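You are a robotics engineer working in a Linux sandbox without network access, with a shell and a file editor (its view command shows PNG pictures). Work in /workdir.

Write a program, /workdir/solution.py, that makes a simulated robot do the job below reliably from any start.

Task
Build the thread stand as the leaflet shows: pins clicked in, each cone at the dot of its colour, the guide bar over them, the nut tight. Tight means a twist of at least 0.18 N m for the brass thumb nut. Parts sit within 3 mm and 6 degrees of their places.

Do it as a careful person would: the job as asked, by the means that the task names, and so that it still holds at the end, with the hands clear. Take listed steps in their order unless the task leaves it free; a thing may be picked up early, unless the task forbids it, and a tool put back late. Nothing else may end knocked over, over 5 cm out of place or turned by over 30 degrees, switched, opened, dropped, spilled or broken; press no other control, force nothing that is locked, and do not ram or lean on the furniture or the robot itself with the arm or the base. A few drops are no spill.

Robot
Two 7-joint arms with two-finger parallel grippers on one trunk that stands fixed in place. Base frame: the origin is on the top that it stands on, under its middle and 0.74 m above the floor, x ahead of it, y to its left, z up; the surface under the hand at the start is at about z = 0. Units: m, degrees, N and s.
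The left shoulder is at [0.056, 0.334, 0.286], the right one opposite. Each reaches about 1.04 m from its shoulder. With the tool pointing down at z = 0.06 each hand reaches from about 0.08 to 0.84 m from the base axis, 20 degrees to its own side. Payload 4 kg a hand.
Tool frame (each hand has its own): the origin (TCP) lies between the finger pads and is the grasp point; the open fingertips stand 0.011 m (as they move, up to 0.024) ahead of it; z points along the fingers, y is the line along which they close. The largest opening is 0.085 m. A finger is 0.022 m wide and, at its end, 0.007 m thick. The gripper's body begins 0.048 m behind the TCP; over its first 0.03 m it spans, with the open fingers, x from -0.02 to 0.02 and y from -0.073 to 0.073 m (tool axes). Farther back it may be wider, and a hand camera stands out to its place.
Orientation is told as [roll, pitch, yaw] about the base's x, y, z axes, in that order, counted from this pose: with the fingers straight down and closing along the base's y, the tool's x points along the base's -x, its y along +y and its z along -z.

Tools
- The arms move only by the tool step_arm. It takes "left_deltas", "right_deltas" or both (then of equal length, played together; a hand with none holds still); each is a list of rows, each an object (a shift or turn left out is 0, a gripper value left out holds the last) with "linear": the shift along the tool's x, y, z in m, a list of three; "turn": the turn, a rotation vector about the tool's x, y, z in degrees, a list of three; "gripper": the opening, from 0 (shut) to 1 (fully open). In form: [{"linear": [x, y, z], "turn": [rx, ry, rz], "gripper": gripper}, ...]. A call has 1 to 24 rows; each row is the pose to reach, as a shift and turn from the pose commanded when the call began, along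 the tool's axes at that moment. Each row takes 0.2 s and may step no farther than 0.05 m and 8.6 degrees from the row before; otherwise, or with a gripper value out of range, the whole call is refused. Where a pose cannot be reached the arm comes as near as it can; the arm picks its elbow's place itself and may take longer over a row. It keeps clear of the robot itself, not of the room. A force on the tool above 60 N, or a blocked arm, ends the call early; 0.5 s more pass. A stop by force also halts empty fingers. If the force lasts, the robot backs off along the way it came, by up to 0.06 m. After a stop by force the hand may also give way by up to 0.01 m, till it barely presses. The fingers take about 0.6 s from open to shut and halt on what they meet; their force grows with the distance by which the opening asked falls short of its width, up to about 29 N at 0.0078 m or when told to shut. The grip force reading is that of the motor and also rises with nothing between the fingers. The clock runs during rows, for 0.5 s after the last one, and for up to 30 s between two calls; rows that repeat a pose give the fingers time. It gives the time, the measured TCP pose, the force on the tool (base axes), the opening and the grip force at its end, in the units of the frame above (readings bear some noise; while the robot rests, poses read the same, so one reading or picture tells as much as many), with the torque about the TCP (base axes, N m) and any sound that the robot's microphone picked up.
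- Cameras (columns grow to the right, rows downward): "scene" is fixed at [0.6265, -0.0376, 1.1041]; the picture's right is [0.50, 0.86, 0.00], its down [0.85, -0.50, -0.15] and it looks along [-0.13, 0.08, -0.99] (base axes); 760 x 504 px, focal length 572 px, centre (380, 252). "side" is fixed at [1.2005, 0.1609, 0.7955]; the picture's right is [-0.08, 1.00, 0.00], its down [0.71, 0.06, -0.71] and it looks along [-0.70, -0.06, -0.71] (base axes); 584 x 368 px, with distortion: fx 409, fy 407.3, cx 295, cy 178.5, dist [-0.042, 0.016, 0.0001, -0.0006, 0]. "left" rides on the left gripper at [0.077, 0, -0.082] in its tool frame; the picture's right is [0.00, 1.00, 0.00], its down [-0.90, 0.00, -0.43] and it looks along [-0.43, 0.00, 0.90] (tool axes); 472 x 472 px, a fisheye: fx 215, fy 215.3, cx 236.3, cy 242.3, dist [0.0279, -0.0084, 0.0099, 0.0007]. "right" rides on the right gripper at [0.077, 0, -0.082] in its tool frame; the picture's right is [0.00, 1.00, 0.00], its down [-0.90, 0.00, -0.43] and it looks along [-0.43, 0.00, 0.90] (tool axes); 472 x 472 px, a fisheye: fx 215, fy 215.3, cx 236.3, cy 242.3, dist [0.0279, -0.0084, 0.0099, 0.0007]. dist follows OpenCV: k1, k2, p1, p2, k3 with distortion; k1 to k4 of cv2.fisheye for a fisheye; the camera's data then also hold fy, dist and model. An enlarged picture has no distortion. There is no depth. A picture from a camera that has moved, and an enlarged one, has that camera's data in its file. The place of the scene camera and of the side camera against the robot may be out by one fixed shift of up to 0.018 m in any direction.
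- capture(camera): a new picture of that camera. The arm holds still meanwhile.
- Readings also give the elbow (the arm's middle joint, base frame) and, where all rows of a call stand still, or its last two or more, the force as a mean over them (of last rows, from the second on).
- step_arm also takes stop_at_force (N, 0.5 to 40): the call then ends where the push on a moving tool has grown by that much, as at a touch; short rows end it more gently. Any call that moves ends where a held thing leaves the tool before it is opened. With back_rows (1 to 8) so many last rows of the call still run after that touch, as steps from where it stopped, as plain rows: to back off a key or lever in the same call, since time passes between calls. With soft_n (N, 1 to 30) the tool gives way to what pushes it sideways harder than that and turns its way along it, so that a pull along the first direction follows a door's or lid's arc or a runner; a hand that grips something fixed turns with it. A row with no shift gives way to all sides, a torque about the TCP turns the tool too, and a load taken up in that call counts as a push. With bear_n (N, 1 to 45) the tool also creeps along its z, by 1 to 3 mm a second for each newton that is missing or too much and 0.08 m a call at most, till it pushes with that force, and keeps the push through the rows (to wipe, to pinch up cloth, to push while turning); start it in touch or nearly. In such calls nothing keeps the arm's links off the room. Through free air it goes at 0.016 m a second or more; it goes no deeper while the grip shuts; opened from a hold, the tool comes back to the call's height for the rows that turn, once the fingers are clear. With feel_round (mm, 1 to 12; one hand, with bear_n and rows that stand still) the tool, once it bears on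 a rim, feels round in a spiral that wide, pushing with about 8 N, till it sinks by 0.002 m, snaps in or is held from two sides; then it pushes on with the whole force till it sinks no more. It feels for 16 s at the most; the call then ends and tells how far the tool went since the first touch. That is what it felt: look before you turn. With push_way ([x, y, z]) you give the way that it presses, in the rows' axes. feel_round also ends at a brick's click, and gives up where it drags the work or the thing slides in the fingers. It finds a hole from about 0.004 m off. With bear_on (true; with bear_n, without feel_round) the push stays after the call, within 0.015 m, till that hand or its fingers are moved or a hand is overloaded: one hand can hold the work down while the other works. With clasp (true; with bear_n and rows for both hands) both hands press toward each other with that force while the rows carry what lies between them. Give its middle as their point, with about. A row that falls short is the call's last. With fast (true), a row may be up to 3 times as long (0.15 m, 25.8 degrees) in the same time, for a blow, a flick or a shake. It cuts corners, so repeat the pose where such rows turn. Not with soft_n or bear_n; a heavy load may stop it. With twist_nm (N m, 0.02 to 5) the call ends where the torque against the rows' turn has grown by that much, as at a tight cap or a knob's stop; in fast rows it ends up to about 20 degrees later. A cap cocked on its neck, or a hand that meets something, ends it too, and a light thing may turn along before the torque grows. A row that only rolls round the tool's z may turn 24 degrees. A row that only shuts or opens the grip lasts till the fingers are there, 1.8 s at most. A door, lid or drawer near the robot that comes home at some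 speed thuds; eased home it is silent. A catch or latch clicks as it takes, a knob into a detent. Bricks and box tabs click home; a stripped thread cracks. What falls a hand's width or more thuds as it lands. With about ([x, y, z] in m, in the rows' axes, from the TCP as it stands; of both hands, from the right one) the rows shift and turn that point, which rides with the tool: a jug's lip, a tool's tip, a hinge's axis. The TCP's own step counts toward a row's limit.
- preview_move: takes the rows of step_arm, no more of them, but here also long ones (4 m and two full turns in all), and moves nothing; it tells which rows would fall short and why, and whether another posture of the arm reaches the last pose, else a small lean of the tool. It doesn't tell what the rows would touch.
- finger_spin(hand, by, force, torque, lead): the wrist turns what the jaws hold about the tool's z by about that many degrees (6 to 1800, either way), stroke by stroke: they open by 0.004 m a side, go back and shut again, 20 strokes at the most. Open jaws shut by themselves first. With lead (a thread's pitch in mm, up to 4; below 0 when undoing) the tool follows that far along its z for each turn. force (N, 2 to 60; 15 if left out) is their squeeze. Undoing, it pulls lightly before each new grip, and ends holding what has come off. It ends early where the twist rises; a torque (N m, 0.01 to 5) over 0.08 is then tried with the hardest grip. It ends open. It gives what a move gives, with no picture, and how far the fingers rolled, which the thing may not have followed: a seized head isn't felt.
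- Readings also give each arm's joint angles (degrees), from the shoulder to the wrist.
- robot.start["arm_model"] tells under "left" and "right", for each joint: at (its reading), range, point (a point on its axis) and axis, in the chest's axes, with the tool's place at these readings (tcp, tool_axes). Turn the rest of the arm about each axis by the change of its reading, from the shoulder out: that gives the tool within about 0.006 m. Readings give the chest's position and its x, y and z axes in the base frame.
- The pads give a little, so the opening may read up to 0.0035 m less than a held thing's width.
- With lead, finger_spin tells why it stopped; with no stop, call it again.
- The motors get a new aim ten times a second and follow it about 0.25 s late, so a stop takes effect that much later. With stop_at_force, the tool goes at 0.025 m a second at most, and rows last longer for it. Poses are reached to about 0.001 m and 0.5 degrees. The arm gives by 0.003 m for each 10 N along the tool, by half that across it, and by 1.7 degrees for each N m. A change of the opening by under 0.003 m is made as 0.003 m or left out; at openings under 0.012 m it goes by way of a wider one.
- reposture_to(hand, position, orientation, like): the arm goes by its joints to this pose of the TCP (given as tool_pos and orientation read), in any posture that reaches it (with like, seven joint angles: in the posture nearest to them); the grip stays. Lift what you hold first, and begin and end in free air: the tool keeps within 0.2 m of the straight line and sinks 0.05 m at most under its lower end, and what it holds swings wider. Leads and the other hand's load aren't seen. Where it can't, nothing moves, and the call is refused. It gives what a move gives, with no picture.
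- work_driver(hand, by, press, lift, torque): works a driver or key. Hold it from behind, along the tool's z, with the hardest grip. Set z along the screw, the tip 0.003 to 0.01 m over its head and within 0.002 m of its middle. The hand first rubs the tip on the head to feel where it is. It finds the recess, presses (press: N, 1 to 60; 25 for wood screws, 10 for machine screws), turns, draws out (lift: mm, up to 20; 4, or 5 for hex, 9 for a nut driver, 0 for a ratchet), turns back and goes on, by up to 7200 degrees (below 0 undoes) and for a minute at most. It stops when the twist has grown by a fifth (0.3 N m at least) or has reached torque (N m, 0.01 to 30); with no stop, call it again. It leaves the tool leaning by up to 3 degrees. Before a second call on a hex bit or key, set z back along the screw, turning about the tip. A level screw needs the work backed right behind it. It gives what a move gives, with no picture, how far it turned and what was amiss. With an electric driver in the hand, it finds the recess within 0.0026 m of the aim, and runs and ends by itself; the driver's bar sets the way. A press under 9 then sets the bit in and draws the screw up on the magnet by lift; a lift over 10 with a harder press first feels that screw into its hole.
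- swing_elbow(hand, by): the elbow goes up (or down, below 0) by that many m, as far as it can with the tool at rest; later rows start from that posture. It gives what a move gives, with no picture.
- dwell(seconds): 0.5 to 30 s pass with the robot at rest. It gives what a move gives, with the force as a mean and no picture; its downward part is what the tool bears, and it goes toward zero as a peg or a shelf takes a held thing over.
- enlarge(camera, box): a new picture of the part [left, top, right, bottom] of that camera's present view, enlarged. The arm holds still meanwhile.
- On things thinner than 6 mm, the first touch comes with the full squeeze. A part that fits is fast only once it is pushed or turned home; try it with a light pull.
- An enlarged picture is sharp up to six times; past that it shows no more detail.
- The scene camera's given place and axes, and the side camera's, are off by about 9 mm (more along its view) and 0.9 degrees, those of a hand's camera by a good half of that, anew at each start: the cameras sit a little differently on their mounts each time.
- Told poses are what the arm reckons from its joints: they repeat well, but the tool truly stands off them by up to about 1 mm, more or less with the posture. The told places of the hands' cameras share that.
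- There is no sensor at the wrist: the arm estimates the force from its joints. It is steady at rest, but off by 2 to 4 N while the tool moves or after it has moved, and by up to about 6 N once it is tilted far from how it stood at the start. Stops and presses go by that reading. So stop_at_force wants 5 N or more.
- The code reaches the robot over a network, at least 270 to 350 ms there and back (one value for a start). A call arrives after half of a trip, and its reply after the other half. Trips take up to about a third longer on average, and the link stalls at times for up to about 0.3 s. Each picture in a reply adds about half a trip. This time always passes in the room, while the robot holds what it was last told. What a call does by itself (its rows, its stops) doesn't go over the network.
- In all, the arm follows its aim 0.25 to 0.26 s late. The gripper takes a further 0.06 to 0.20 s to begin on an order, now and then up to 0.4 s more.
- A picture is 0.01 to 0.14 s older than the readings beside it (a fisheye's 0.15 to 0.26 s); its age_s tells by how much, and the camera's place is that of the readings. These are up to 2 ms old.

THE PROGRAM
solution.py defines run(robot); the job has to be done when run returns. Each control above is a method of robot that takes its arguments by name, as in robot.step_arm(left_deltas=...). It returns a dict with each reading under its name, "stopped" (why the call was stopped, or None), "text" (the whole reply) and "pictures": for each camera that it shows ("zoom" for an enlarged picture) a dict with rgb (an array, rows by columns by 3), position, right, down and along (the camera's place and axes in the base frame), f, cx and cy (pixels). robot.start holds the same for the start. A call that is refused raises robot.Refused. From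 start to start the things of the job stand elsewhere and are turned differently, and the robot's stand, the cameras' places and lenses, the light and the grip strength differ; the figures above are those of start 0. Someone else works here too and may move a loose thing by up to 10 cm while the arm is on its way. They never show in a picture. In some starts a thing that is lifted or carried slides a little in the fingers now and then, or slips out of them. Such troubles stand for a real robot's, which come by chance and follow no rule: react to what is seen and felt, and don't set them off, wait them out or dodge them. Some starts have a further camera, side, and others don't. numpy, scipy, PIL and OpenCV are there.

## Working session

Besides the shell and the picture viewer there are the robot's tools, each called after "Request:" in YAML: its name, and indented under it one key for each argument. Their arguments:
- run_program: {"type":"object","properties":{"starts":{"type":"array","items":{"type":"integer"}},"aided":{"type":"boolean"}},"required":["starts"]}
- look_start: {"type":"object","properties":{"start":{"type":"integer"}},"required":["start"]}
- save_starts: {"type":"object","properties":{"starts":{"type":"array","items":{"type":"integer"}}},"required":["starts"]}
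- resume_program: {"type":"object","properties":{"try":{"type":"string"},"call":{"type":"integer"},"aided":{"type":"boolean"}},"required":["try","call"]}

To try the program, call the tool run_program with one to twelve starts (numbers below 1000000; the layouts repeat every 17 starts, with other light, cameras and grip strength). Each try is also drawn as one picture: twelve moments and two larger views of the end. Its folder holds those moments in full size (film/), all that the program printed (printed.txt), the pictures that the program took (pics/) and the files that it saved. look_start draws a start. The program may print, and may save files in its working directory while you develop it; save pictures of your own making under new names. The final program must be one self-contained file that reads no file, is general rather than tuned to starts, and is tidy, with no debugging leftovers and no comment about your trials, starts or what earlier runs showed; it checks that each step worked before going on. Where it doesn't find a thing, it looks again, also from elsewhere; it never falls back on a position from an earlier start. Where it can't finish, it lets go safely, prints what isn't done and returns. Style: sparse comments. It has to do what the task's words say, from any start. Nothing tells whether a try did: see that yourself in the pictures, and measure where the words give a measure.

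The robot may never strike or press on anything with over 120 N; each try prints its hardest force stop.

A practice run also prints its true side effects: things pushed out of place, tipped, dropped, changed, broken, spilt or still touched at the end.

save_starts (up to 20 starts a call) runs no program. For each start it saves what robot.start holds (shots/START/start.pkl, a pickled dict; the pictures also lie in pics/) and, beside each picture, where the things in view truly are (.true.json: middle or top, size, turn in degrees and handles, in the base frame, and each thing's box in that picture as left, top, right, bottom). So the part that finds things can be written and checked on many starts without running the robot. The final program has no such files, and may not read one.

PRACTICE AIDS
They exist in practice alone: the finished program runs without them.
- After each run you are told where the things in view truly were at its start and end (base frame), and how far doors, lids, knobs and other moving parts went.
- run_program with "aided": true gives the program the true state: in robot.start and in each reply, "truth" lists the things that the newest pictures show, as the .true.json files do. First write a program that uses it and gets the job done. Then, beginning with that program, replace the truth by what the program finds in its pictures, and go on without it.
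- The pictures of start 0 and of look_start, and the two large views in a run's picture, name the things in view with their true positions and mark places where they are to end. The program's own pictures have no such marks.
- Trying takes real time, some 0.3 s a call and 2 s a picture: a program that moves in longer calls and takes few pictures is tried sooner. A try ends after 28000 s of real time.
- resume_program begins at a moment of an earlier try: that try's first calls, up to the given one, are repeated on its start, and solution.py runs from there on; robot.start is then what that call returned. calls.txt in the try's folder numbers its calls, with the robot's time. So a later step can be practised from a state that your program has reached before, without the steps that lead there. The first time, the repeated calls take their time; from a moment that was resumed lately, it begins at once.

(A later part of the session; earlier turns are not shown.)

```bash
cd /workdir && cat src/d_arm.py; cat dev/debug.py
```

```text
FULL_OPEN = 0.085
TRUNK_RADIUS = 0.06
SHOULDER_RADIUS = 0.08
FOREARM_RADIUS = 0.05


class Arm:
    def __init__(self, cell, hand):
        self.cell, self.hand = cell, hand
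        self.kin = Kinematics(cell.reply, hand)
        self.wide = View(cell.reply["pictures"][hand])
        self.mounts = [self.pose.inv() * self.wide.told]
        self.mount = self.mounts[0]
        self.correction = np.zeros(6)
        self.calibrated = False
        self.held, self.width = None, 0.0
        self.commanded, self.agreed = self.pose, 1
        self.shunned = []

    def reading(self, name):
        return np.array(self.cell.reply[f"{self.hand}_{name}"], float)

    @property
    def pose(self):
        turn = Rotation.from_euler("xyz", self.reading("orientation"), degrees=True)
        return Pose(self.reading("tool_pos"), turn.as_matrix() @ TOOL_DOWN)

    @property
    def opening(self):
        return float(np.clip(self.reading("opening"), 0, FULL_OPEN))

    def bearing(self, point):
        return heading(np.array(point[:2]) - self.kin.shoulder[:2])

    def fingers(self, pose):
        balls = hand_balls(self.opening)
        balls = balls[balls[:, 2] > -0.08]
        return np.c_[pose(balls[:, :3]), balls[:, 3]]

    def clearance(self, poses, opening=None, skip=(), load=True):
        """For each pose, the least distance of the hand and its load from anything else; the other arm is parked."""
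        balls = hand_balls(self.opening if opening is None else opening)
        if self.held and load:
            carried = self.held.part.balls.copy()
            carried[:, :3] = self.held.local(carried[:, :3])
            balls = np.vstack([balls, carried])
        points = np.concatenate([[pose(balls[:, :3]) for pose in poses], self.kin.forearms(poses)], 1)
        radii = np.r_[balls[:, 3], [FOREARM_RADIUS] * 3]
        gaps = np.minimum(points[..., 2], self.cell.unknown_distance(points))
        for centre, radius in (([0, 0], TRUNK_RADIUS), (self.kin.shoulder[:2] * [1, -1], SHOULDER_RADIUS)):
            gaps = np.minimum(gaps, np.linalg.norm(points[..., :2] - centre, axis=-1) - radius)
        for thing in self.cell.others(self.held):
            if thing not in skip:
                corners = thing.points
                near = ((points > corners.min(0) - 0.12) & (points < corners.max(0) + 0.12)).all(-1)
                gaps[near] = np.minimum(gaps[near], thing.distance(points[near]))
        return (gaps - radii).min(1)

    def margin(self, pose):
        return self.kin.margin(self.kin.solve(pose))

    def merits(self, poses, opening, rise, skip=()):
        """How good tool poses are for joint room and clearance; below 0 where they won't do."""
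        merits = np.full(len(poses), -999.0)
        for i, (pose, gap) in enumerate(zip(poses, self.clearance(poses, opening, skip, load=False))):
            margin = min(self.margin(pose), self.margin(pose.raised(rise))) if gap > 0.5 * MM else 0
            if margin > 3:
                fails = sum(math.dist(pose.p[:2], bad.p[:2]) < 0.04 and pose.gap(bad)[1] < 25 for bad in self.shunned)
                merits[i] = 100 + min(margin, 35) + min(gap, 0.02) * 1000 - 25 * min(fails, 3)
        return merits

    def track(self, asked=None):
        """Rows count from the commanded pose, about which the readings scatter."""
        shift, turn = self.pose.gap(asked) if asked else (1, 0)
        self.agreed = min(self.agreed + 1, 4) if shift < 1.4 * MM and turn < 1 else 1
        self.commanded = (asked or self.pose).toward(self.pose, 1 / self.agreed)

    def act(self, name, **arguments):
        reply = self.cell.call(name, hand=self.hand, **arguments)
        self.track()
        return reply

    def play(self, poses, opening=None, **options):
        """Runs through the poses, a row each; True unless the robot stopped it."""
        for first in range(0, len(poses), 24):
            batch = poses[first:first + 24]
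            steps = [self.commanded.inv() * pose for pose in batch]
            rows = [{"linear": step.p.round(6).tolist(), "turn": turn_of(step.R).round(4).tolist()} for step in steps]
            if opening is not None:
                rows[0]["gripper"] = float(np.clip(opening / FULL_OPEN, 0, 1))
            stopped = self.cell.call("step_arm", **{f"{self.hand}_deltas": rows}, **options)["stopped"]
            if any(any(row["linear"] + row["turn"]) for row in rows) or options:
                self.track(None if stopped or "bear_n" in options else batch[-1])
            if self.held and (self.opening < 0.5 * self.width or "left the tool" in str(stopped)):
                thing, self.held = self.held, None
                thing.put(thing.pose, lost=True)
                raise Trouble(f"the {thing} slipped out of the fingers")
            if stopped:
                return False
        return True

    def slide(self, goal, step=0.02, **options):
        """A straight move."""
        start = self.commanded
        shift, turn = start.gap(goal)
        count = max(1, math.ceil(shift / step), math.ceil(turn / 7))
        return self.play([start.toward(goal, k / count) for k in range(1, count + 1)], **options)

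    def reach(self, goal, step=0.02):
        """A straight move through free air, repeated if it falls short."""
        for _ in range(3):
            if self.slide(goal, step) and self.pose.gap(goal)[0] < 1.4 * MM and self.pose.gap(goal)[1] < 1:
                return
        raise Trouble(f"the {self.hand} arm did not get there")

    def creep(self, goal, step, force=10):
        """A straight move that ends at a touch; True if there was none."""
        return self.slide(goal, step, stop_at_force=force)

    def bear(self, force, rows=5, sway=0.0, **options):
        """Presses down; swaying round frees a part that binds."""
        turns = np.repeat(range(0, 360, 45), 2) if sway else ()
        circuit = [self.commanded.moved(rot(UP, turn) @ [sway, 0, 0]) for turn in turns]
        down = self.commanded.R.T @ -UP
        return self.play(circuit + [self.commanded] * rows, bear_n=force, push_way=down.tolist(), **options)

    def grip(self, opening):
        self.play([self.commanded] * 2, opening)

    def route(self, goal, height, pull):
        """Up, across and down; pull draws the high part toward the middle of the reach and rights the hand."""
        start = self.commanded
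        (yaw0, *tilt0), (yaw1, *tilt1) = split(start), split(goal)
        yaw0 += 360 * math.floor((self.bearing(start.p) - yaw0) / 360 + 1)
        yaw1 += 360 * math.floor((self.bearing(goal.p) - yaw1) / 360 + 1)
        corners = [np.r_[start.p, yaw0, tilt0], np.r_[goal.p, yaw1, tilt1]]
        if height:
            above = [np.r_[c[:2], max(c[2], height), c[3:]] for c in corners]
            for corner in above:
                outward = corner[:2] - self.kin.shoulder[:2]
                corner[:2] -= unit(outward) * pull * np.sign(np.linalg.norm(outward) - 0.45)
                corner[4] *= max(0, 1 - pull / 0.1)
            corners[1:1] = above
        corners = np.array(corners)
        legs = np.diff(corners, axis=0)
        rows = np.maximum(np.linalg.norm(legs[:, :3], axis=1) / (0.03 if self.held else 0.042),
                          (np.hypot(legs[:, 3], legs[:, 4]) + abs(legs[:, 5])) / 7.5)
        marks = np.r_[0, np.cumsum(rows + 1e-6)]
        ramp = np.r_[0.3, 0.65, np.ones(max(0, math.ceil(marks[-1] - 1.9))), 0.65, 0.3]
        at = np.cumsum(ramp) / ramp.sum() * marks[-1]
        path = np.array([np.interp(at, marks, column) for column in corners.T]).T
        return [tool_pose(row[:3], *row[3:]) for row in path[:-1]] + [goal]

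    def can_follow(self, path):
        joints = [self.kin.solve(pose) for pose in path]
        if min(map(self.kin.margin, joints)) < min(2, self.margin(self.pose) - 1):
            return False
        return all(a is None or b is None or abs(a - b).max() < 90 for a, b in zip(joints, joints[1:]))

    def travel(self, goal, opening=None):
        """Goes through free air by the lowest clear route. The elbow swings low while a steeply leaning hand turns,
        so such a turn is made high up and in stages."""
        wide = max(self.opening, opening or 0)
        ends = self.clearance([self.pose, goal], wide)
        steep = min(self.pose.tilt, goal.tilt) < 140 and self.pose.gap(goal)[1] > 30
        lowest = min(self.pose.p[2], goal.p[2]) + 0.03
        heights = np.arange(0.33, 0.56, 0.03) if steep else [0, *np.arange(lowest, 0.56, 0.03)]
        best = None
        for pull, height in itertools.product((0, 0.05, 0.1, 0.15, 0.2), heights):
            path = self.route(goal, height, pull)
            way = np.array([[np.linalg.norm(pose.p - end.p) for end in (self.pose, goal)] for pose in path])
            wanted = np.minimum(self.cell.berth, (ends - 2 * MM + 0.12 * np.maximum(way - 0.03, 0)).min(1))
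            lack = (wanted - self.clearance(path, wide)).max()
            if (best is None or lack < best[0]) and self.can_follow(path):
                best = lack, path
                if lack <= 0:
                    break
        if best is None or best[0] > 0.6 * self.cell.berth:
            self.shunned.append(goal)
            raise Trouble(f"the {self.hand} arm has no clear route")
        path = best[1] + [goal]
        stage = 5 if steep else len(path)
        for first in range(0, len(path), stage):
            if not self.play(path[first:first + stage], opening):
                raise Trouble(f"the {self.hand} arm was stopped on its way")
            self.raise_elbow()
        if self.pose.gap(goal)[0] > 0.03 or self.pose.gap(goal)[1] > 15:
            raise Trouble(f"the {self.hand} arm did not get there")
        if self.agreed == 1:
            self.reach(goal)

    def raise_elbow(self):
        """Returns the elbow to the top, which the plans assume."""
        joints = self.kin.solve(self.pose)
        if joints is not None and np.linalg.norm(self.kin.forward(joints)[1][3] - self.reading("elbow")) > 0.06:
            self.act("swing_elbow", by=0.3)

    def unwind(self):
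        """Passing close to the shoulder can leave the upper arm twisted round; parking undoes that."""
        if not self.held and abs(self.reading("joint angles")[2]) > 110:
            self.park()

    @property
    def park_pose(self):
        bearing = 55 * np.sign(self.kin.shoulder[1])
        return tool_pose([*(self.kin.shoulder + rot(UP, bearing) @ [0.4, 0, 0])[:2], 0.44], bearing + 180)

    def park(self):
        goal = self.park_pose
        if self.pose.gap(goal)[0] < 0.02:
            return
        if self.pose.p[2] < 0.4:
            outward = self.pose.p[:2] - self.kin.shoulder[:2]
            spot = self.kin.shoulder[:2] + unit(outward) * np.clip(np.linalg.norm(outward), 0.3, 0.55)
            bearing = self.bearing(spot)
            self.travel(tool_pose([*spot, 0.42], bearing + np.clip((split(self.pose)[0] - bearing) % 360, 30, 330)))
        orientation = Rotation.from_matrix(goal.R @ TOOL_DOWN).as_euler("xyz", degrees=True)
        try:
            self.act("reposture_to", position=goal.p.tolist(), orientation=orientation.tolist(),
                     like=self.kin.solve(goal).tolist())
        except Trouble:
            self.travel(goal)

    def preview(self, pose):
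        """The view that the camera would have from a tool pose, without its picture."""
        self.wide.camera, self.wide.balls = (pose * self.mount).nudged(self.correction), self.fingers(pose)
        return self.wide

    def look(self, points, border=0.012):
        """An enlarged picture of these points from the hand's camera."""
        wide, points = self.preview(self.pose), np.atleast_2d(points)
        pad = wide.picture["f"] * border / np.linalg.norm(points - wide.camera.p, axis=1).min()
        picture = self.cell.enlarge(self.hand, wide, wide.project(points), pad)
        if len(self.mounts) < 30:
            self.mounts.append(self.pose.inv() * picture_pose(picture))
            turns = Rotation.from_matrix([m.R for m in self.mounts])
            self.mount = Pose(np.median([m.p for m in self.mounts], axis=0), turns.mean().as_matrix())
        view = View(picture, self.correction, wide.balls)
        view.tool = view.told * self.mount.inv()
        return view

    def aim(self, point, distance, yaw, lean):
        """The tool pose from which the camera looks straight at a point."""
        pose = tool_pose(point, yaw, lean)
        return pose.moved(-pose.R @ self.mount([0, 0, distance]))


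# ---- development only ----
import json, time, traceback, sys, functools
np.set_printoptions(precision=2, suppress=True, linewidth=200)
LOG = open('log.txt', 'w', buffering=1)
CALLS = [0]; CELL = [None]; DEPTH = [0]
def note(*what):
    print(CALLS[0], f"{CELL[0].reply['time_s']:.0f}s" if CELL[0] else '', *[round(float(w), 3) if isinstance(w, float) else w for w in what], file=LOG)
_call = Cell.call
TRUTH = {}
def call(self, name, **k):
    CALLS[0] += 1; CELL[0] = self
    r = _call(self, name, **k)
    if 'left_tool_pos' in r:
        h = k.get('hand') or ('left' if 'left_deltas' in k else 'right')
        ex = [l.replace('the force on the tool changed by as much as was asked', 'FORCE')[:130].split('; the commanded')[0] for l in r['text'].split('\n') if not l.startswith(('time_s', 'left_', 'right_', 'chest', 'truth')) and 'joints allow' not in l]
        print('  c', CALLS[0], name[:9], h[0], len(k.get(h + '_deltas', [])), {a: b for a, b in k.items() if 'deltas' not in a and a not in ('hand', 'like', 'position', 'orientation', 'push_way')} or '',
              r[h + '_tool_pos'], r[h + '_orientation'], 'F', r[h + '_contact_force'], 'Tz', r[h + '_ft_torque'][2], 'o', r[h + '_opening'], round(r[h + '_finger_force']),
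              'q', *[round(q) for q in r[h + '_joint angles']], ex or '', file=LOG)
    return r
Cell.call = call
def show(view, things, name, others=()):
    im = np.ascontiguousarray(view.picture['rgb'][..., ::-1]).copy()
    for part, pose in things:
        e = part.edges_from(pose.inv()(view.camera.p)); P = pose(e[:, :3]); fr = view.free(P, Thing(part, pose), others)
        for u in view.project(P[fr]): cv2.circle(im, (int((u[0] - .5) * 16), int((u[1] - .5) * 16)), 9, (0, 255, 0), -1, cv2.LINE_AA, 4)
    cv2.imwrite(f'v{CALLS[0]:03d}_{name}.jpg', im)
def _vision(name):
    f = getattr(View, name)
    def g(self, part, first, *a, **k):
        DEPTH[0] += 1
        try: r = f(self, part, first, *a, **k)
        finally: DEPTH[0] -= 1
        if not DEPTH[0]:
            who = sys._getframe(1).f_code.co_name
            if who in ('<genexpr>', 'support'): who = 'gen'
            fits = r if isinstance(r, list) else [r]
            was = first[0] if isinstance(first, list) else first
            for x in fits[:1 if who != 'spot' else 4]:
                d = (x.pose.p - was.p) / MM if isinstance(was, Pose) else x.pose.p / MM if who == 'spot' else (x.pose.p - np.array(was)) / MM
                note('   ', who, name, part.name, d, turn_of(x.pose.R @ was.R.T) if isinstance(was, Pose) else round(x.pose.yaw, 1), 'sup', round(x.support, 2), 'seen', round(x.seen, 2))
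            if not fits: note('   ', who, name, part.name, 'nothing')
            if who != 'gen': show(self, [(part, x.pose) for x in fits[:1]], who + '_' + name[:3] + '_' + part.name[:4])
        return r
    setattr(View, name, g)
for _n in ('fit', 'best_of'): _vision(_n)
_match = Cell.match
def match(self, view, part, guess, *a, **k):
    DEPTH[0] += 1
    try: r = _match(self, view, part, guess, *a, **k)
    finally: DEPTH[0] -= 1
    who = sys._getframe(1).f_code.co_name
    for x in r[:1 if who != 'spot' else 4]:
        note('   ', who, part.name, x.pose.p / MM if who == 'spot' else (x.pose.p - guess.p) / MM, 'tilt', round(x.pose.tilt), 'dz', round((x.seen_at.p[2] - x.pose.p[2]) / MM, 1), 'sup', round(float(x.support), 2), 'seen', round(float(x.seen), 2), x.colour or '')
    if not r: note('   ', who, part.name, 'lying' if guess.lying else '', 'nothing')
    if who != 'spot' or (view.tool and r): show(view, [(part, x.pose) for x in r[:1 if who != 'spot' else 4]], who + '_' + part.name[:4] + 'L' * guess.lying)
    return r
Cell.match = match
def _step(cls, name):
    f = getattr(cls, name)
    def g(self, *a, **k):
        what = [str(x) if isinstance(x, Step) else str(x) if isinstance(x, Thing) else x.hand if isinstance(x, Arm) else '' for x in a]
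        if name in ('mount', 'seek', 'shove', 'click', 'recover', 'calibrate', 'put_down', 'leave'): note('==' if name == 'mount' else '->', name, *what)
        try: r = f(self, *a, **k)
        except Trouble as t:
            if not getattr(t, 'told', 0): note('!! TROUBLE in', name, t); t.told = 1
            raise
        if name == 'plan' and not r[0]: note('  no plan')
        elif name == 'plan': note('  plan', r[0].hand, np.round(split(a[0].thing.pose * r[1])), 'hold', np.round(split(r[1])), r[1].p / MM, a[0].thing.pose.p / MM)
        if name == 'gauge' and r > 0.003: note('  SLID', r / MM)
        if name == 'twist': note('  twist', r)
        if name == 'seen_in_seat' and a[0].thing.part is BAR:
            true = self.cell.base.pose * Pose(SOCKET + UP * (SHOULDER - WAYS[MAST].entry))
            note('  errors', (true.inv()(a[0].thing.pose(BAR.middle / 2)) - BAR.middle / 2) / MM, wrap(a[0].thing.pose.yaw - true.yaw))
        if name == 'seen_in_seat' and a[0].thing.part is NUT: note('  nut height', (a[0].thing.pose.p[2] - a[0].seat.p[2]) / MM)
        if name == 'seen_in_seat' and not r: note('  UNSEEN')
        if name == 'enter': note('  entered', (a[0].thing.pose.p - a[0].seat.p) / MM, round(a[0].thing.pose.tilt, 1), 'F', self.arm.reading('contact_force'))
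        if name == 'calibrate': note('  calibrated', a[0].correction[:3] / MM, np.degrees(a[0].correction[3:]), self.base.pose.p / MM, self.base.pose.yaw, set(self.dot_votes))
        if name in ('survey', 'seek'):
            for t in (self.things if name == 'survey' else a[:1]): note('  at', t, t.pose.p / MM, round(t.pose.yaw), 'tilt', round(t.pose.tilt))
        return r
    setattr(cls, name, g)
for _n in ('mount', 'run_down', 'shove', 'plan', 'fetch', 'bring', 'enter', 'click', 'tighten', 'inspect', 'withdraw', 'recover', 'build', 'put_down', 'leave', 'gauge', 'twist', 'seen_in_seat', 'seat_part'):
    if hasattr(Job, _n): _step(Job, _n)
for _n in ('survey', 'seek', 'calibrate'): _step(Cell, _n)

import pickle, types, io, os
_m = types.ModuleType(__name__); _m.__dict__.update(globals()); 
PARTS = {k: v for k, v in globals().items() if isinstance(v, Part)}
CLASSES = {k: v for k, v in globals().items() if isinstance(v, type) and v.__module__ == __name__}
class _P(pickle.Pickler):
    def persistent_id(self, o):
        if isinstance(o, Part): return ('part', next(k for k, v in PARTS.items() if v is o))
        if isinstance(o, type) and o.__module__ == __name__: return ('class', o.__name__)
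        if o is CELL[0].robot: return ('robot', 0)
        if isinstance(o, Way) and o in WAYS.values(): return ('way', next(k for k, v in PARTS.items() if WAYS.get(v) is o))
def save_state(job):
    with open(f'state{CALLS[0]:04d}.pkl', 'wb') as f: _P(f).dump(job)
def load_state(path, robot):
    class U(pickle.Unpickler):
        def persistent_load(self, p): return robot if p[0] == 'robot' else PARTS[p[1]] if p[0] == 'part' else WAYS[PARTS[p[1]]] if p[0] == 'way' else CLASSES[p[1]]
    job = U(open(path, 'rb')).load(); CELL[0] = job.cell; CALLS[0] = int(path[-8:-4]); return job
def _saving(name):
    f = getattr(Job, name)
    def g(self, *a, **k):
        try: save_state(self)
        except Exception as e: note('state not saved', repr(e))
        return f(self, *a, **k)
    setattr(Job, name, g)
_saving('mount'); _saving('recover')
_play = Arm.play
PATHS = open('paths.jsonl', 'w', buffering=1)
def play(self, poses, opening=None, **k):
    print(json.dumps([CALLS[0] + 1, self.hand, max(self.opening, opening or 0), self.reading('elbow').tolist(), [[*p.p.round(4), *turn_of(p.R).round(2)] for p in poses]]), file=PATHS)
    return _play(self, poses, opening, **k)
Arm.play = play
```

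Request:
run_program:
  starts: [113,107]

```text
start 113: the program ran to its end; ended at 949 s after 398 calls; force stops 0; side effects: none; picture: runs/051_start113/film.png
truly, at the start (base frame, m): thread stand base middle [0.362, 0.141, 0.024], turned 41.0 degrees; cone holder middle [0.268, 0.24, 0.025], turned -13.0 degrees; red thread cone middle [0.564, 0.49, 0.053], turned -37.0 degrees; cone holder middle [0.489, 0.066, 0.025], turned 178.0 degrees; yellow thread cone middle [0.462, 0.419, 0.053], turned 4.0 degrees; cone holder middle [0.684, 0.402, 0.025], turned 114.0 degrees; blue thread cone middle [0.558, 0.214, 0.053], turned 13.0 degrees; square mast middle [0.302, -0.089, 0.127], turned 33.0 degrees; thread guide bar middle [0.116, -0.041, 0.019], turned 45.0 degrees; spool pin middle [0.178, -0.169, 0.051], turned 33.0 degrees; spool pin middle [0.218, -0.144, 0.051], turned 33.0 degrees; spool pin middle [0.257, -0.118, 0.051], turned 33.0 degrees; brass thumb nut middle [0.396, 0.013, 0.008], turned -126.0 degrees; black thread cone middle [0.541, 0.35, 0.053], turned 45.0 degrees; thread stand leaflet middle [0.32, 0.548, 0.133], turned 47.0 degrees; pin block middle [0.241, -0.128, 0.013], turned 33.0 degrees
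truly, at the end (base frame, m): thread stand base middle [0.362, 0.141, 0.024], turned 41.0 degrees; cone holder middle [0.375, 0.126, 0.045], turned -72.0 degrees; red thread cone middle [0.318, 0.074, 0.078], turned 124.0 degrees; cone holder middle [0.317, 0.074, 0.045], turned 39.0 degrees; yellow thread cone middle [0.376, 0.125, 0.078], turned 136.0 degrees; cone holder middle [0.434, 0.178, 0.045], turned -24.0 degrees; blue thread cone middle [0.434, 0.178, 0.078], turned 33.0 degrees; square mast middle [0.332, 0.175, 0.143], turned 130.0 degrees; thread guide bar middle [0.351, 0.152, 0.25], turned 39.0 degrees; spool pin middle [0.316, 0.075, 0.051], turned 141.0 degrees; spool pin middle [0.375, 0.126, 0.051], turned 82.0 degrees; spool pin middle [0.433, 0.178, 0.051], turned 158.0 degrees; brass thumb nut middle [0.332, 0.175, 0.262], turned -35.0 degrees; thread stand leaflet middle [0.32, 0.548, 0.133], turned 47.0 degrees
Trouble with the blue cone: the blue cone is not between the fingers.
Trouble with the nut: the left arm has no clear route.

start 107: the program ran to its end; ended at 963 s after 369 calls; force stops 0; side effects: none; picture: runs/051_start107/film.png
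truly, at the start (base frame, m): thread stand base middle [0.352, 0.125, 0.024], turned 179.0 degrees; cone holder middle [0.641, 0.151, 0.025], turned -83.0 degrees; red thread cone middle [0.687, 0.362, 0.053], turned 43.0 degrees; cone holder middle [0.84, 0.355, 0.025], turned -76.0 degrees; yellow thread cone middle [0.503, 0.402, 0.053], turned -136.0 degrees; cone holder middle [0.582, 0.039, 0.025], turned -109.0 degrees; blue thread cone middle [0.495, 0.269, 0.053], turned 24.0 degrees; square mast middle [0.438, -0.101, 0.127], turned 41.0 degrees; thread guide bar middle [0.107, -0.056, 0.019], turned 47.0 degrees; spool pin middle [0.327, -0.197, 0.051], turned 41.0 degrees; spool pin middle [0.363, -0.166, 0.051], turned 41.0 degrees; spool pin middle [0.398, -0.135, 0.051], turned 41.0 degrees; brass thumb nut middle [0.469, -0.038, 0.008], turned -81.0 degrees; thread stand leaflet middle [0.308, 0.478, 0.133], turned 45.0 degrees; black thread cone middle [0.612, 0.279, 0.053], turned 45.0 degrees; pin block middle [0.384, -0.148, 0.013], turned 41.0 degrees
truly, at the end (base frame, m): thread stand base middle [0.352, 0.125, 0.024], turned 179.0 degrees; cone holder middle [0.431, 0.143, 0.045], turned 137.0 degrees; red thread cone middle [0.43, 0.143, 0.078], turned 3.0 degrees; cone holder middle [0.275, 0.144, 0.045], turned 44.0 degrees; yellow thread cone middle [0.354, 0.144, 0.078], turned 5.0 degrees; cone holder middle [0.353, 0.143, 0.045], turned -29.0 degrees; blue thread cone middle [0.276, 0.144, 0.078], turned -177.0 degrees; square mast middle [0.352, 0.08, 0.143], turned -1.0 degrees; thread guide bar middle [0.353, 0.11, 0.25], turned 178.0 degrees; spool pin middle [0.431, 0.143, 0.051], turned 49.0 degrees; spool pin middle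 [0.353, 0.144, 0.051], turned 59.0 degrees; spool pin middle [0.275, 0.144, 0.051], turned 139.0 degrees; brass thumb nut middle [0.352, 0.081, 0.263], turned -123.0 degrees; thread stand leaflet middle [0.312, 0.477, 0.133], turned 46.0 degrees
Trouble with the mast: the mast jammed.
Trouble with the nut: the nut slipped out of the fingers.
```

```bash
cd /workdir && grep -n "calibrated" runs/051_start113/log.txt runs/051_start107/log.txt; awk '/== mount pin/{p=1} /== mount cone holder/{p=0} p' runs/051_start113/log.txt | cut -c1-210 | sed 's/ q [-0-9 ]*//'
```

```text
runs/051_start113/log.txt:73:26 91s   calibrated [-4.88  1.44  1.08] [ 0.57  0.13 -0.12] [375.24 125.7    0.7 ] 41.202 {('red', 'black', 'blue'), ('red', 'yellow', 'blue')}
runs/051_start113/log.txt:262:183 371s   calibrated [ 1.28 -4.2  -0.36] [ 0.21 -0.12  0.06] [375.18 126.28   0.08] 41.573 {('red', 'black', 'blue'), ('red', 'yellow', 'blue')}
runs/051_start107/log.txt:70:28 100s   calibrated [ 2.9  -2.13 17.22] [0.02 0.75 0.29] [352.88 143.7    0.09] 179.633 {('red', 'yellow', 'blue')}
26 91s == mount pin
26 91s   plan left [33.  0.  0.] hold [0. 0. 0.] [ 0.  0. 68.] [ 176.05 -173.28    6.  ]
  c 27 step_arm l 21  [0.1766, -0.1729, 0.1532] [0.1, 0.0, 32.6] F [-0.1, -0.2, 0.8] Tz 0.06 o 0.0329 0
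  c 28 swing_elb l 0 {'by': 0.3} [0.1765, -0.1728, 0.1536] [0.1, 0.0, 32.6] F [0.5, -0.8, 1.0] Tz -0.01 o 0.0329 0['left hand out of reach, approached as far as the arm can: row 1']
  c 29 step_arm l 1  [0.1761, -0.1742, 0.1545] [0.1, 0.0, 32.6] F [0.0, -0.7, 0.6] Tz -0.06 o 0.0329 0
30 101s     refind pin block [13.32 10.81  0.  ] tilt 0 dz 0.6 sup 0.63 seen 0.66 
31 101s     sight best_of pin [-0.9   0.95  0.05] [-2.07  2.39 -0.02] sup 0.91 seen 0.68
  c 32 step_arm l 1  [0.1802, -0.1678, 0.1391] [-0.9, 3.2, 32.4] F [-0.2, -0.8, -0.9] Tz -0.03 o 0.0329 0
  c 33 step_arm l 14 {'stop_at_force': 10} [0.178, -0.1699, 0.0734] [-0.3, 3.2, 32.5] F [0.7, -0.4, -0.2] Tz -0.05 o 0.0329 0
34 107s     fetch fit pin [0.38 0.01 0.09] [ 0.05  0.07 -0.  ] sup 0.78 seen 0.68
  c 35 step_arm l 2  [0.1782, -0.17, 0.0739] [-0.3, 3.2, 32.5] F [0.4, -0.2, 0.3] Tz -0.06 o 0.0101 22
  c 36 step_arm l 3  [0.1787, -0.1699, 0.1046] [-0.4, 3.2, 32.6] F [0.6, -0.8, -0.8] Tz -0.12 o 0.0101 23
  c 37 step_arm l 24  [0.3065, 0.0831, 0.1278] [0.1, 0.0, 141.1] F [0.1, -0.3, -0.9] Tz 0.15 o 0.0101 23
  c 38 step_arm l 1  [0.3065, 0.0827, 0.1286] [0.1, 0.0, 141.1] F [0.1, -0.4, -0.9] Tz 0.15 o 0.0101 22
39 118s     gauge fit pin [0.38 0.64 0.43] [ 0.26  0.39 -0.  ] sup 0.48 seen 0.79
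39 118s     gauge best_of pin [-6.8   4.29 -0.57] [2.29 3.68 0.01] sup 0.76 seen 0.73
39 118s   SLID 8.137
40 118s     fit_base fit base [-0.08 -0.26 -0.67] [-0.   -0.    0.03] sup 0.96 seen 0.96
  c 41 step_arm l 1  [0.318, 0.072, 0.1185] [-0.3, 4.8, 141.2] F [0.5, 0.1, -0.3] Tz -0.05 o 0.0101 23
  c 42 step_arm l 5 {'stop_at_force': 10} [0.3179, 0.0719, 0.0967] [-0.3, 4.7, 141.2] F [1.3, -0.4, 1.0] Tz 0.02 o 0.0101 23
  c 43 step_arm l 2 {'stop_at_force': 9} [0.3176, 0.0722, 0.0912] [-0.8, 4.9, 141.1] F [0.9, -0.4, 0.5] Tz 0.13 o 0.0101 22
  c 44 step_arm l 6 {'stop_at_force': 9} [0.3179, 0.0716, 0.0876] [-0.8, 4.9, 141.1] F [-0.1, 1.2, 8.5] Tz 0.08 o 0.0101 22
  c 45 step_arm l 1  [0.318, 0.0719, 0.0883] [-0.8, 4.9, 141.1] F [0.5, 0.0, 0.5] Tz 0.06 o 0.0101 23
  c 46 step_arm l 2 {'stop_at_force': 9} [0.3186, 0.0719, 0.0922] [-0.3, 4.9, 141.1] F [0.5, -0.5, 0.0] Tz -0.07 o 0.0101 23
  c 47 step_arm l 7 {'stop_at_force': 9} [0.3187, 0.0724, 0.0876] [-0.3, 4.8, 141.1] F [0.6, 0.0, 1.4] Tz 0.07 o 0.0101 23['stopped in row 7 (left hand): FORCE']
  c 48 step_arm l 1  [0.3186, 0.0727, 0.0917] [-0.3, 4.9, 141.1] F [0.4, -0.5, -0.2] Tz -0.15 o 0.0101 23
  c 49 step_arm l 1  [0.3188, 0.0722, 0.1021] [-0.3, 4.9, 141.1] F [0.3, 0.1, -0.1] Tz -0.19 o 0.0101 23
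50 132s     gauge fit pin [0.47 0.02 0.33] [ 0.44  0.19 -0.  ] sup 0.78 seen 0.74
50 132s     gauge best_of pin [ 0.38 -0.28  0.19] [-0.1  -0.14  0.  ] sup 0.8 seen 0.74
  c 51 step_arm l 2 {'stop_at_force': 10} [0.3174, 0.0722, 0.0961] [-0.2, 5.3, 141.2] F [0.2, 0.6, 0.2] Tz -0.12 o 0.0101 23
  c 52 step_arm l 2 {'stop_at_force': 9} [0.3175, 0.0721, 0.0915] [-0.2, 5.3, 141.2] F [0.4, 0.2, 0.7] Tz -0.02 o 0.0101 22
  c 53 step_arm l 6 {'stop_at_force': 9} [0.3176, 0.0725, 0.0876] [-0.2, 5.3, 141.2] F [0.4, -0.6, 1.7] Tz -0.02 o 0.0101 23['stopped in row 6 (left hand): FORCE']
  c 54 step_arm l 1  [0.3171, 0.073, 0.0914] [-0.2, 5.3, 141.2] F [0.9, -0.2, 0.1] Tz -0.14 o 0.0101 23
  c 55 step_arm l 1 {'stop_at_force': 9} [0.3172, 0.073, 0.0912] [-0.2, 5.3, 141.2] F [0.7, -0.2, 0.0] Tz -0.16 o 0.0101 23
  c 56 step_arm l 6 {'stop_at_force': 9} [0.3168, 0.0736, 0.0873] [-0.2, 5.0, 140.8] F [0.9, 0.8, 1.2] Tz -0.16 o 0.0101 23['stopped in row 6 (left hand): FORCE']
  c 57 step_arm l 1  [0.316, 0.0725, 0.0914] [-0.3, 5.0, 140.8] F [1.0, 0.4, -0.5] Tz -0.22 o 0.0101 23
  c 58 step_arm l 1 {'stop_at_force': 9} [0.3189, 0.072, 0.091] [-0.2, 5.0, 141.3] F [0.7, -0.2, -0.9] Tz -0.13 o 0.0101 23
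  c 59 step_arm l 6 {'stop_at_force': 9} [0.3191, 0.0719, 0.0874] [-0.2, 5.0, 141.3] F [-0.6, 0.8, 7.5] Tz 0.04 o 0.0101 23
  c 60 step_arm l 1  [0.318, 0.0715, 0.0883] [-0.3, 5.0, 141.3] F [0.4, -0.6, -0.9] Tz 0.05 o 0.0101 23
  c 61 step_arm l 2 {'stop_at_force': 9} [0.3178, 0.0722, 0.0911] [-0.1, 5.5, 140.8] F [0.1, -1.5, -1.6] Tz -0.08 o 0.0101 23
  c 62 step_arm l 6 {'stop_at_force': 9} [0.317, 0.072, 0.0874] [-0.1, 5.5, 140.8] F [-0.1, -1.5, -0.2] Tz 0.1 o 0.0101 23['stopped in row 6 (left hand): FORCE']
  c 63 step_arm l 1  [0.3172, 0.072, 0.0915] [-0.1, 5.5, 140.8] F [-0.7, -1.0, -1.4] Tz -0.16 o 0.0101 23
  c 64 step_arm l 1 {'stop_at_force': 9} [0.3182, 0.0731, 0.0913] [-0.7, 5.1, 141.2] F [-0.4, -0.3, -1.2] Tz -0.09 o 0.0101 22
  c 65 step_arm l 6 {'stop_at_force': 9} [0.3183, 0.0729, 0.0875] [-0.7, 5.1, 141.3] F [0.0, -0.6, -0.2] Tz -0.01 o 0.0101 23['stopped in row 6 (left hand): FORCE']
  c 66 step_arm l 1  [0.3181, 0.0731, 0.0917] [-0.7, 5.1, 141.3] F [0.2, -0.1, -1.4] Tz -0.13 o 0.0101 23
  c 67 step_arm l 1 {'stop_at_force': 9} [0.3164, 0.0738, 0.0911] [0.1, 5.5, 141.3] F [0.2, -0.4, -0.7] Tz 0.02 o 0.0101 22
  c 68 step_arm l 6 {'stop_at_force': 9} [0.3167, 0.0735, 0.0873] [0.1, 5.4, 141.3] F [-0.6, 1.2, 7.4] Tz 0.02 o 0.0101 23
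  c 69 step_arm l 1  [0.3162, 0.0738, 0.0878] [0.1, 5.4, 141.3] F [0.1, 0.3, -0.7] Tz -0.03 o 0.0101 23
  c 70 step_arm l 2 {'stop_at_force': 9} [0.3193, 0.0718, 0.091] [-0.5, 5.0, 140.8] F [-0.6, -0.8, -0.5] Tz -0.09 o 0.0101 23
  c 71 step_arm l 6 {'stop_at_force': 9} [0.3188, 0.0706, 0.0872] [-0.5, 5.0, 140.8] F [-0.4, 1.5, 7.2] Tz 0.06 o 0.0101 23
  c 72 step_arm l 1  [0.3188, 0.0706, 0.0872] [-0.5, 5.0, 140.8] F [0.3, 0.4, 0.1] Tz 0.04 o 0.0101 23
  c 73 step_arm l 3 {'stop_at_force': 9} [0.315, 0.0751, 0.0915] [-0.4, 5.6, 141.3] F [0.0, 0.1, -0.7] Tz -0.08 o 0.0101 23
  c 74 step_arm l 6 {'stop_at_force': 9} [0.3153, 0.0746, 0.0838] [-0.3, 5.6, 141.3] F [0.3, 0.4, -0.4] Tz 0.02 o 0.0101 23
  c 75 step_arm l 3 {'stop_at_force': 10} [0.3156, 0.0744, 0.0769] [-0.4, 5.2, 141.3] F [1.5, 0.3, 0.4] Tz 0.02 o 0.0101 23['stopped in row 3 (left hand): FORCE']
75 169s   entered [-1.94  2.03  2.73] 0.1 F [1.5 0.3 0.4]
76 169s     fit_base fit base [ 0.12  0.38 -0.27] [-0.   -0.   -0.03] sup 0.98 seen 0.9
  c 77 step_arm l 5 {'bear_n': 18} [0.3162, 0.0741, 0.0713] [-0.3, 5.4, 141.3] F [0.1, 2.1, 14.1] Tz 0.11 o 0.0101 23['heard: snap']
  c 78 step_arm l 1  [0.3168, 0.0735, 0.0708] [-0.4, 5.1, 141.3] F [-0.8, 3.6, 13.7] Tz 0.06 o 0.0101 23
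  c 79 step_arm l 2  [0.3168, 0.0735, 0.0708] [-0.4, 5.1, 141.3] F [1.2, 1.4, 0.0] Tz 0.06 o 0.0318 0
  c 80 step_arm l 4  [0.3162, 0.0738, 0.1453] [-0.4, 5.2, 141.3] F [1.3, -0.3, -0.8] Tz -0.1 o 0.0318 0
  c 81 step_arm l 1  [0.3165, 0.0732, 0.1503] [-0.4, 5.2, 141.3] F [1.0, 0.0, -1.5] Tz -0.22 o 0.0318 0
82 177s     seen_in_seat best_of pin [-0.    0.01  0.  ] [0.52 0.66 0.  ] sup 0.89 seen 0.69
82 177s == mount pin
82 177s   plan left [33.  0.  0.] hold [0. 0. 0.] [ 0.  0. 68.] [ 215.64 -147.96    6.  ]
  c 83 step_arm l 24  [0.2153, -0.1473, 0.1544] [0.1, 0.3, 32.3] F [-0.1, -0.3, -1.6] Tz 0.01 o 0.0315 0
  c 84 step_arm l 1  [0.2153, -0.1473, 0.1548] [0.1, 0.3, 32.3] F [0.2, -0.4, -1.7] Tz 0.01 o 0.0315 0
85 185s     refind pin block [-19.46 -10.27   0.  ] tilt 0 dz 0.7 sup 0.63 seen 0.63 
86 185s     sight best_of pin [-0.89  0.68 -0.01] [-2.    2.43 -0.03] sup 0.95 seen 0.68
  c 87 step_arm l 1  [0.2209, -0.1424, 0.1398] [-0.3, 3.2, 32.6] F [0.2, -0.3, -0.2] Tz -0.08 o 0.0318 0
  c 88 step_arm l 14 {'stop_at_force': 10} [0.218, -0.1452, 0.0741] [-0.3, 3.2, 32.7] F [0.4, -0.6, -0.4] Tz 0.08 o 0.0315 0
89 191s     fetch fit pin [0.37 0.08 0.03] [-0.02  0.08 -0.  ] sup 0.69 seen 0.68
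  c 90 step_arm l 2  [0.2179, -0.1452, 0.0744] [-0.2, 3.2, 32.7] F [0.1, -0.6, -0.3] Tz 0.05 o 0.0101 23
  c 91 step_arm l 3  [0.2179, -0.1452, 0.1046] [-0.3, 3.2, 32.7] F [0.0, -0.2, -2.6] Tz -0.05 o 0.0101 22
  c 92 step_arm l 24  [0.3773, 0.138, 0.1362] [-0.1, -0.1, 81.2] F [1.2, 0.2, 0.0] Tz 0.07 o 0.0101 22
  c 93 step_arm l 2  [0.3772, 0.1379, 0.1288] [0.0, -0.1, 81.3] F [1.6, 0.1, -0.6] Tz 0.04 o 0.0101 23
94 201s     gauge fit pin [-0.19  0.07  0.69] [0.71 0.57 0.  ] sup 0.57 seen 0.76
94 201s     gauge best_of pin [ 1.14  5.97 -0.77] [ 3.09 -0.68 -0.  ] sup 0.77 seen 0.75
94 201s     gauge best_of pin [ 1.09  4.28 -0.65] [ 2.17 -0.67 -0.  ] sup 0.86 seen 0.75
94 201s   SLID 4.446
95 201s     fit_base fit base [0.07 0.31 0.5 ] [-0.   -0.   -0.03] sup 0.93 seen 0.87
  c 96 step_arm l 1  [0.3745, 0.1244, 0.1183] [-0.4, 2.8, 81.3] F [1.6, 0.5, -1.1] Tz 0.02 o 0.0101 22
  c 97 step_arm l 5 {'stop_at_force': 10} [0.374, 0.1245, 0.0971] [0.0, 3.2, 81.2] F [1.2, -0.4, -0.6] Tz -0.04 o 0.0101 23
  c 98 step_arm l 2 {'stop_at_force': 9} [0.3742, 0.1244, 0.0927] [0.0, 3.2, 81.2] F [0.6, -0.3, -1.3] Tz 0.1 o 0.0101 23
  c 99 step_arm l 6 {'stop_at_force': 9} [0.3744, 0.1249, 0.0845] [-0.3, 2.8, 81.2] F [0.6, 0.0, -0.5] Tz 0.04 o 0.0101 23
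  c 100 step_arm l 3 {'stop_at_force': 10} [0.3744, 0.1248, 0.0781] [-0.3, 2.8, 81.2] F [-0.3, -0.2, -0.8] Tz 0.11 o 0.0101 23['stopped in row 3 (left hand): FORCE']
100 212s   entered [0.05 0.41 2.99] 0.1 F [-0.3 -0.2 -0.8]
101 212s     fit_base fit base [0.06 0.16 0.22] [-0.   -0.    0.03] sup 0.8 seen 0.58
  c 102 step_arm l 5 {'bear_n': 18} [0.3746, 0.1248, 0.0723] [-0.3, 2.8, 81.2] F [-3.0, 0.8, 13.4] Tz 0.19 o 0.0101 22['heard: snap']
  c 103 step_arm l 1  [0.3746, 0.1248, 0.0723] [-0.3, 2.8, 81.2] F [-2.9, 0.7, 13.5] Tz 0.2 o 0.0101 22
  c 104 step_arm l 2  [0.3744, 0.1249, 0.0723] [-0.3, 2.8, 81.2] F [0.0, -1.1, -0.6] Tz 0.17 o 0.0318 0
  c 105 step_arm l 5  [0.3739, 0.1248, 0.1458] [-0.4, 2.8, 81.2] F [0.7, 0.2, -1.4] Tz -0.18 o 0.0318 0
  c 106 step_arm l 1  [0.3747, 0.1248, 0.1517] [-0.3, 2.8, 81.2] F [0.4, 0.3, -1.1] Tz -0.12 o 0.0315 0
107 220s     seen_in_seat best_of pin [-0.02 -0.01 -0.  ] [ 0.39 -0.14  0.  ] sup 0.95 seen 0.7
107 220s == mount pin
107 220s   plan left [-7.  0.  0.] hold [-40.   0.   0.] [ 0.  0. 68.] [ 255.24 -122.65    6.  ]
  c 108 step_arm l 23  [0.2559, -0.1224, 0.1543] [0.2, 0.4, -7.3] F [1.2, -0.7, -1.3] Tz 0.09 o 0.0318 0
  c 109 swing_elb l 0 {'by': 0.3} [0.2558, -0.1225, 0.1545] [0.1, 0.4, -7.3] F [1.6, -0.5, -1.0] Tz 0.05 o 0.0315 0['left hand out of reach, approached as far as the arm can: row 1']
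  c 110 step_arm l 1  [0.255, -0.1232, 0.154] [-0.2, 0.0, -7.3] F [1.1, -0.4, -1.1] Tz 0.02 o 0.0318 0
111 229s     refind pin block [2.95 3.62 0.  ] tilt 0 dz 0.7 sup 0.87 seen 0.81 
112 229s     sight best_of pin [0.1  0.01 0.29] [ 0.07 -0.19 -0.  ] sup 0.95 seen 0.67
  c 113 step_arm l 1  [0.2586, -0.1198, 0.1391] [0.1, -0.4, -7.4] F [0.7, -0.3, -1.4] Tz -0.02 o 0.0315 0
  c 114 step_arm l 13 {'stop_at_force': 10} [0.2582, -0.1189, 0.074] [0.2, -0.3, -7.3] F [1.5, -0.9, -0.1] Tz 0.13 o 0.0315 0
115 234s     fetch fit pin [ 0.13 -0.33  0.18] [-0.01 -0.    0.  ] sup 0.93 seen 0.68
  c 116 step_arm l 2  [0.2582, -0.119, 0.0741] [0.1, -0.4, -7.3] F [1.6, -0.9, -0.2] Tz 0.12 o 0.0101 23
  c 117 step_arm l 3  [0.2586, -0.119, 0.1038] [0.2, -0.3, -7.3] F [1.2, -0.6, -0.6] Tz -0.11 o 0.0101 23
  c 118 step_arm l 24  [0.4016, 0.1427, 0.3441] [-0.1, -0.3, 101.7] F [0.7, 0.5, -1.0] Tz -0.17 o 0.0101 23
  c 119 step_arm l 12  [0.4268, 0.1885, 0.1277] [0.1, -0.2, 121.2] F [0.6, -0.7, -0.5] Tz 0.09 o 0.0101 23
120 247s     gauge fit pin [ 0.64 -0.44 -0.08] [-0.27  0.11 -0.  ] sup 0.73 seen 0.8
120 247s     gauge best_of pin [ 0.08 -0.02  0.06] [ 0.02 -0.02  0.  ] sup 0.74 seen 0.8
121 247s     fit_base fit base [-0.42  0.05 -0.04] [-0.   -0.   -0.02] sup 0.88 seen 0.84
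  c 122 step_arm l 1  [0.4327, 0.1771, 0.1176] [-0.2, -0.3, 121.2] F [1.1, 0.7, -1.2] Tz 0.09 o 0.0101 23
  c 123 step_arm l 5 {'stop_at_force': 10} [0.4321, 0.1775, 0.096] [-0.3, -0.4, 121.2] F [0.5, -1.5, -1.1] Tz 0.07 o 0.0101 22
  c 124 step_arm l 2 {'stop_at_force': 9} [0.433, 0.177, 0.0917] [-0.4, -0.4, 121.2] F [0.7, -1.2, -0.3] Tz -0.04 o 0.0101 23
  c 125 step_arm l 6 {'stop_at_force': 9} [0.4328, 0.1771, 0.0845] [-0.4, -0.4, 121.2] F [0.7, -0.3, 1.2] Tz -0.06 o 0.0101 23
  c 126 step_arm l 3 {'stop_at_force': 10} [0.4333, 0.1768, 0.0781] [-0.4, -0.3, 121.2] F [0.7, 0.1, -0.2] Tz -0.06 o 0.0101 23['stopped in row 3 (left hand): FORCE']
126 257s   entered [ 0.8  -0.47  3.89] 0.2 F [ 0.7  0.1 -0.2]
127 257s     fit_base fit base [-0.3   0.33  0.14] [-0.   -0.   -0.02] sup 0.98 seen 0.71
  c 128 step_arm l 5 {'bear_n': 18} [0.4334, 0.1767, 0.0724] [-0.3, -0.3, 121.2] F [-1.3, -0.3, 12.6] Tz -0.03 o 0.0101 22
  c 129 step_arm l 21 {'bear_n': 18} [0.434, 0.1762, 0.0609] [-0.3, -0.1, 121.2] F [-1.8, -1.7, 12.9] Tz -0.05 o 0.0101 23['heard: snap']
  c 130 step_arm l 1  [0.4337, 0.1763, 0.0609] [-0.5, 0.1, 121.3] F [-0.3, -2.2, 11.5] Tz -0.05 o 0.0101 23
  c 131 step_arm l 2  [0.4337, 0.1763, 0.0608] [-0.5, 0.1, 121.3] F [-0.3, -1.0, -0.3] Tz -0.05 o 0.0318 0
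  c 132 step_arm l 4  [0.4323, 0.1777, 0.1348] [-0.4, -0.3, 121.3] F [1.5, -1.3, -0.1] Tz -0.15 o 0.0318 0
  c 133 step_arm l 1  [0.4332, 0.1758, 0.1403] [-0.4, 0.1, 121.3] F [2.0, -0.6, -0.3] Tz -0.17 o 0.0318 0
134 269s     seen_in_seat best_of pin [ 0.04  0.02 -0.  ] [ 0.41  0.26 -0.  ] sup 0.96 seen 0.7
```

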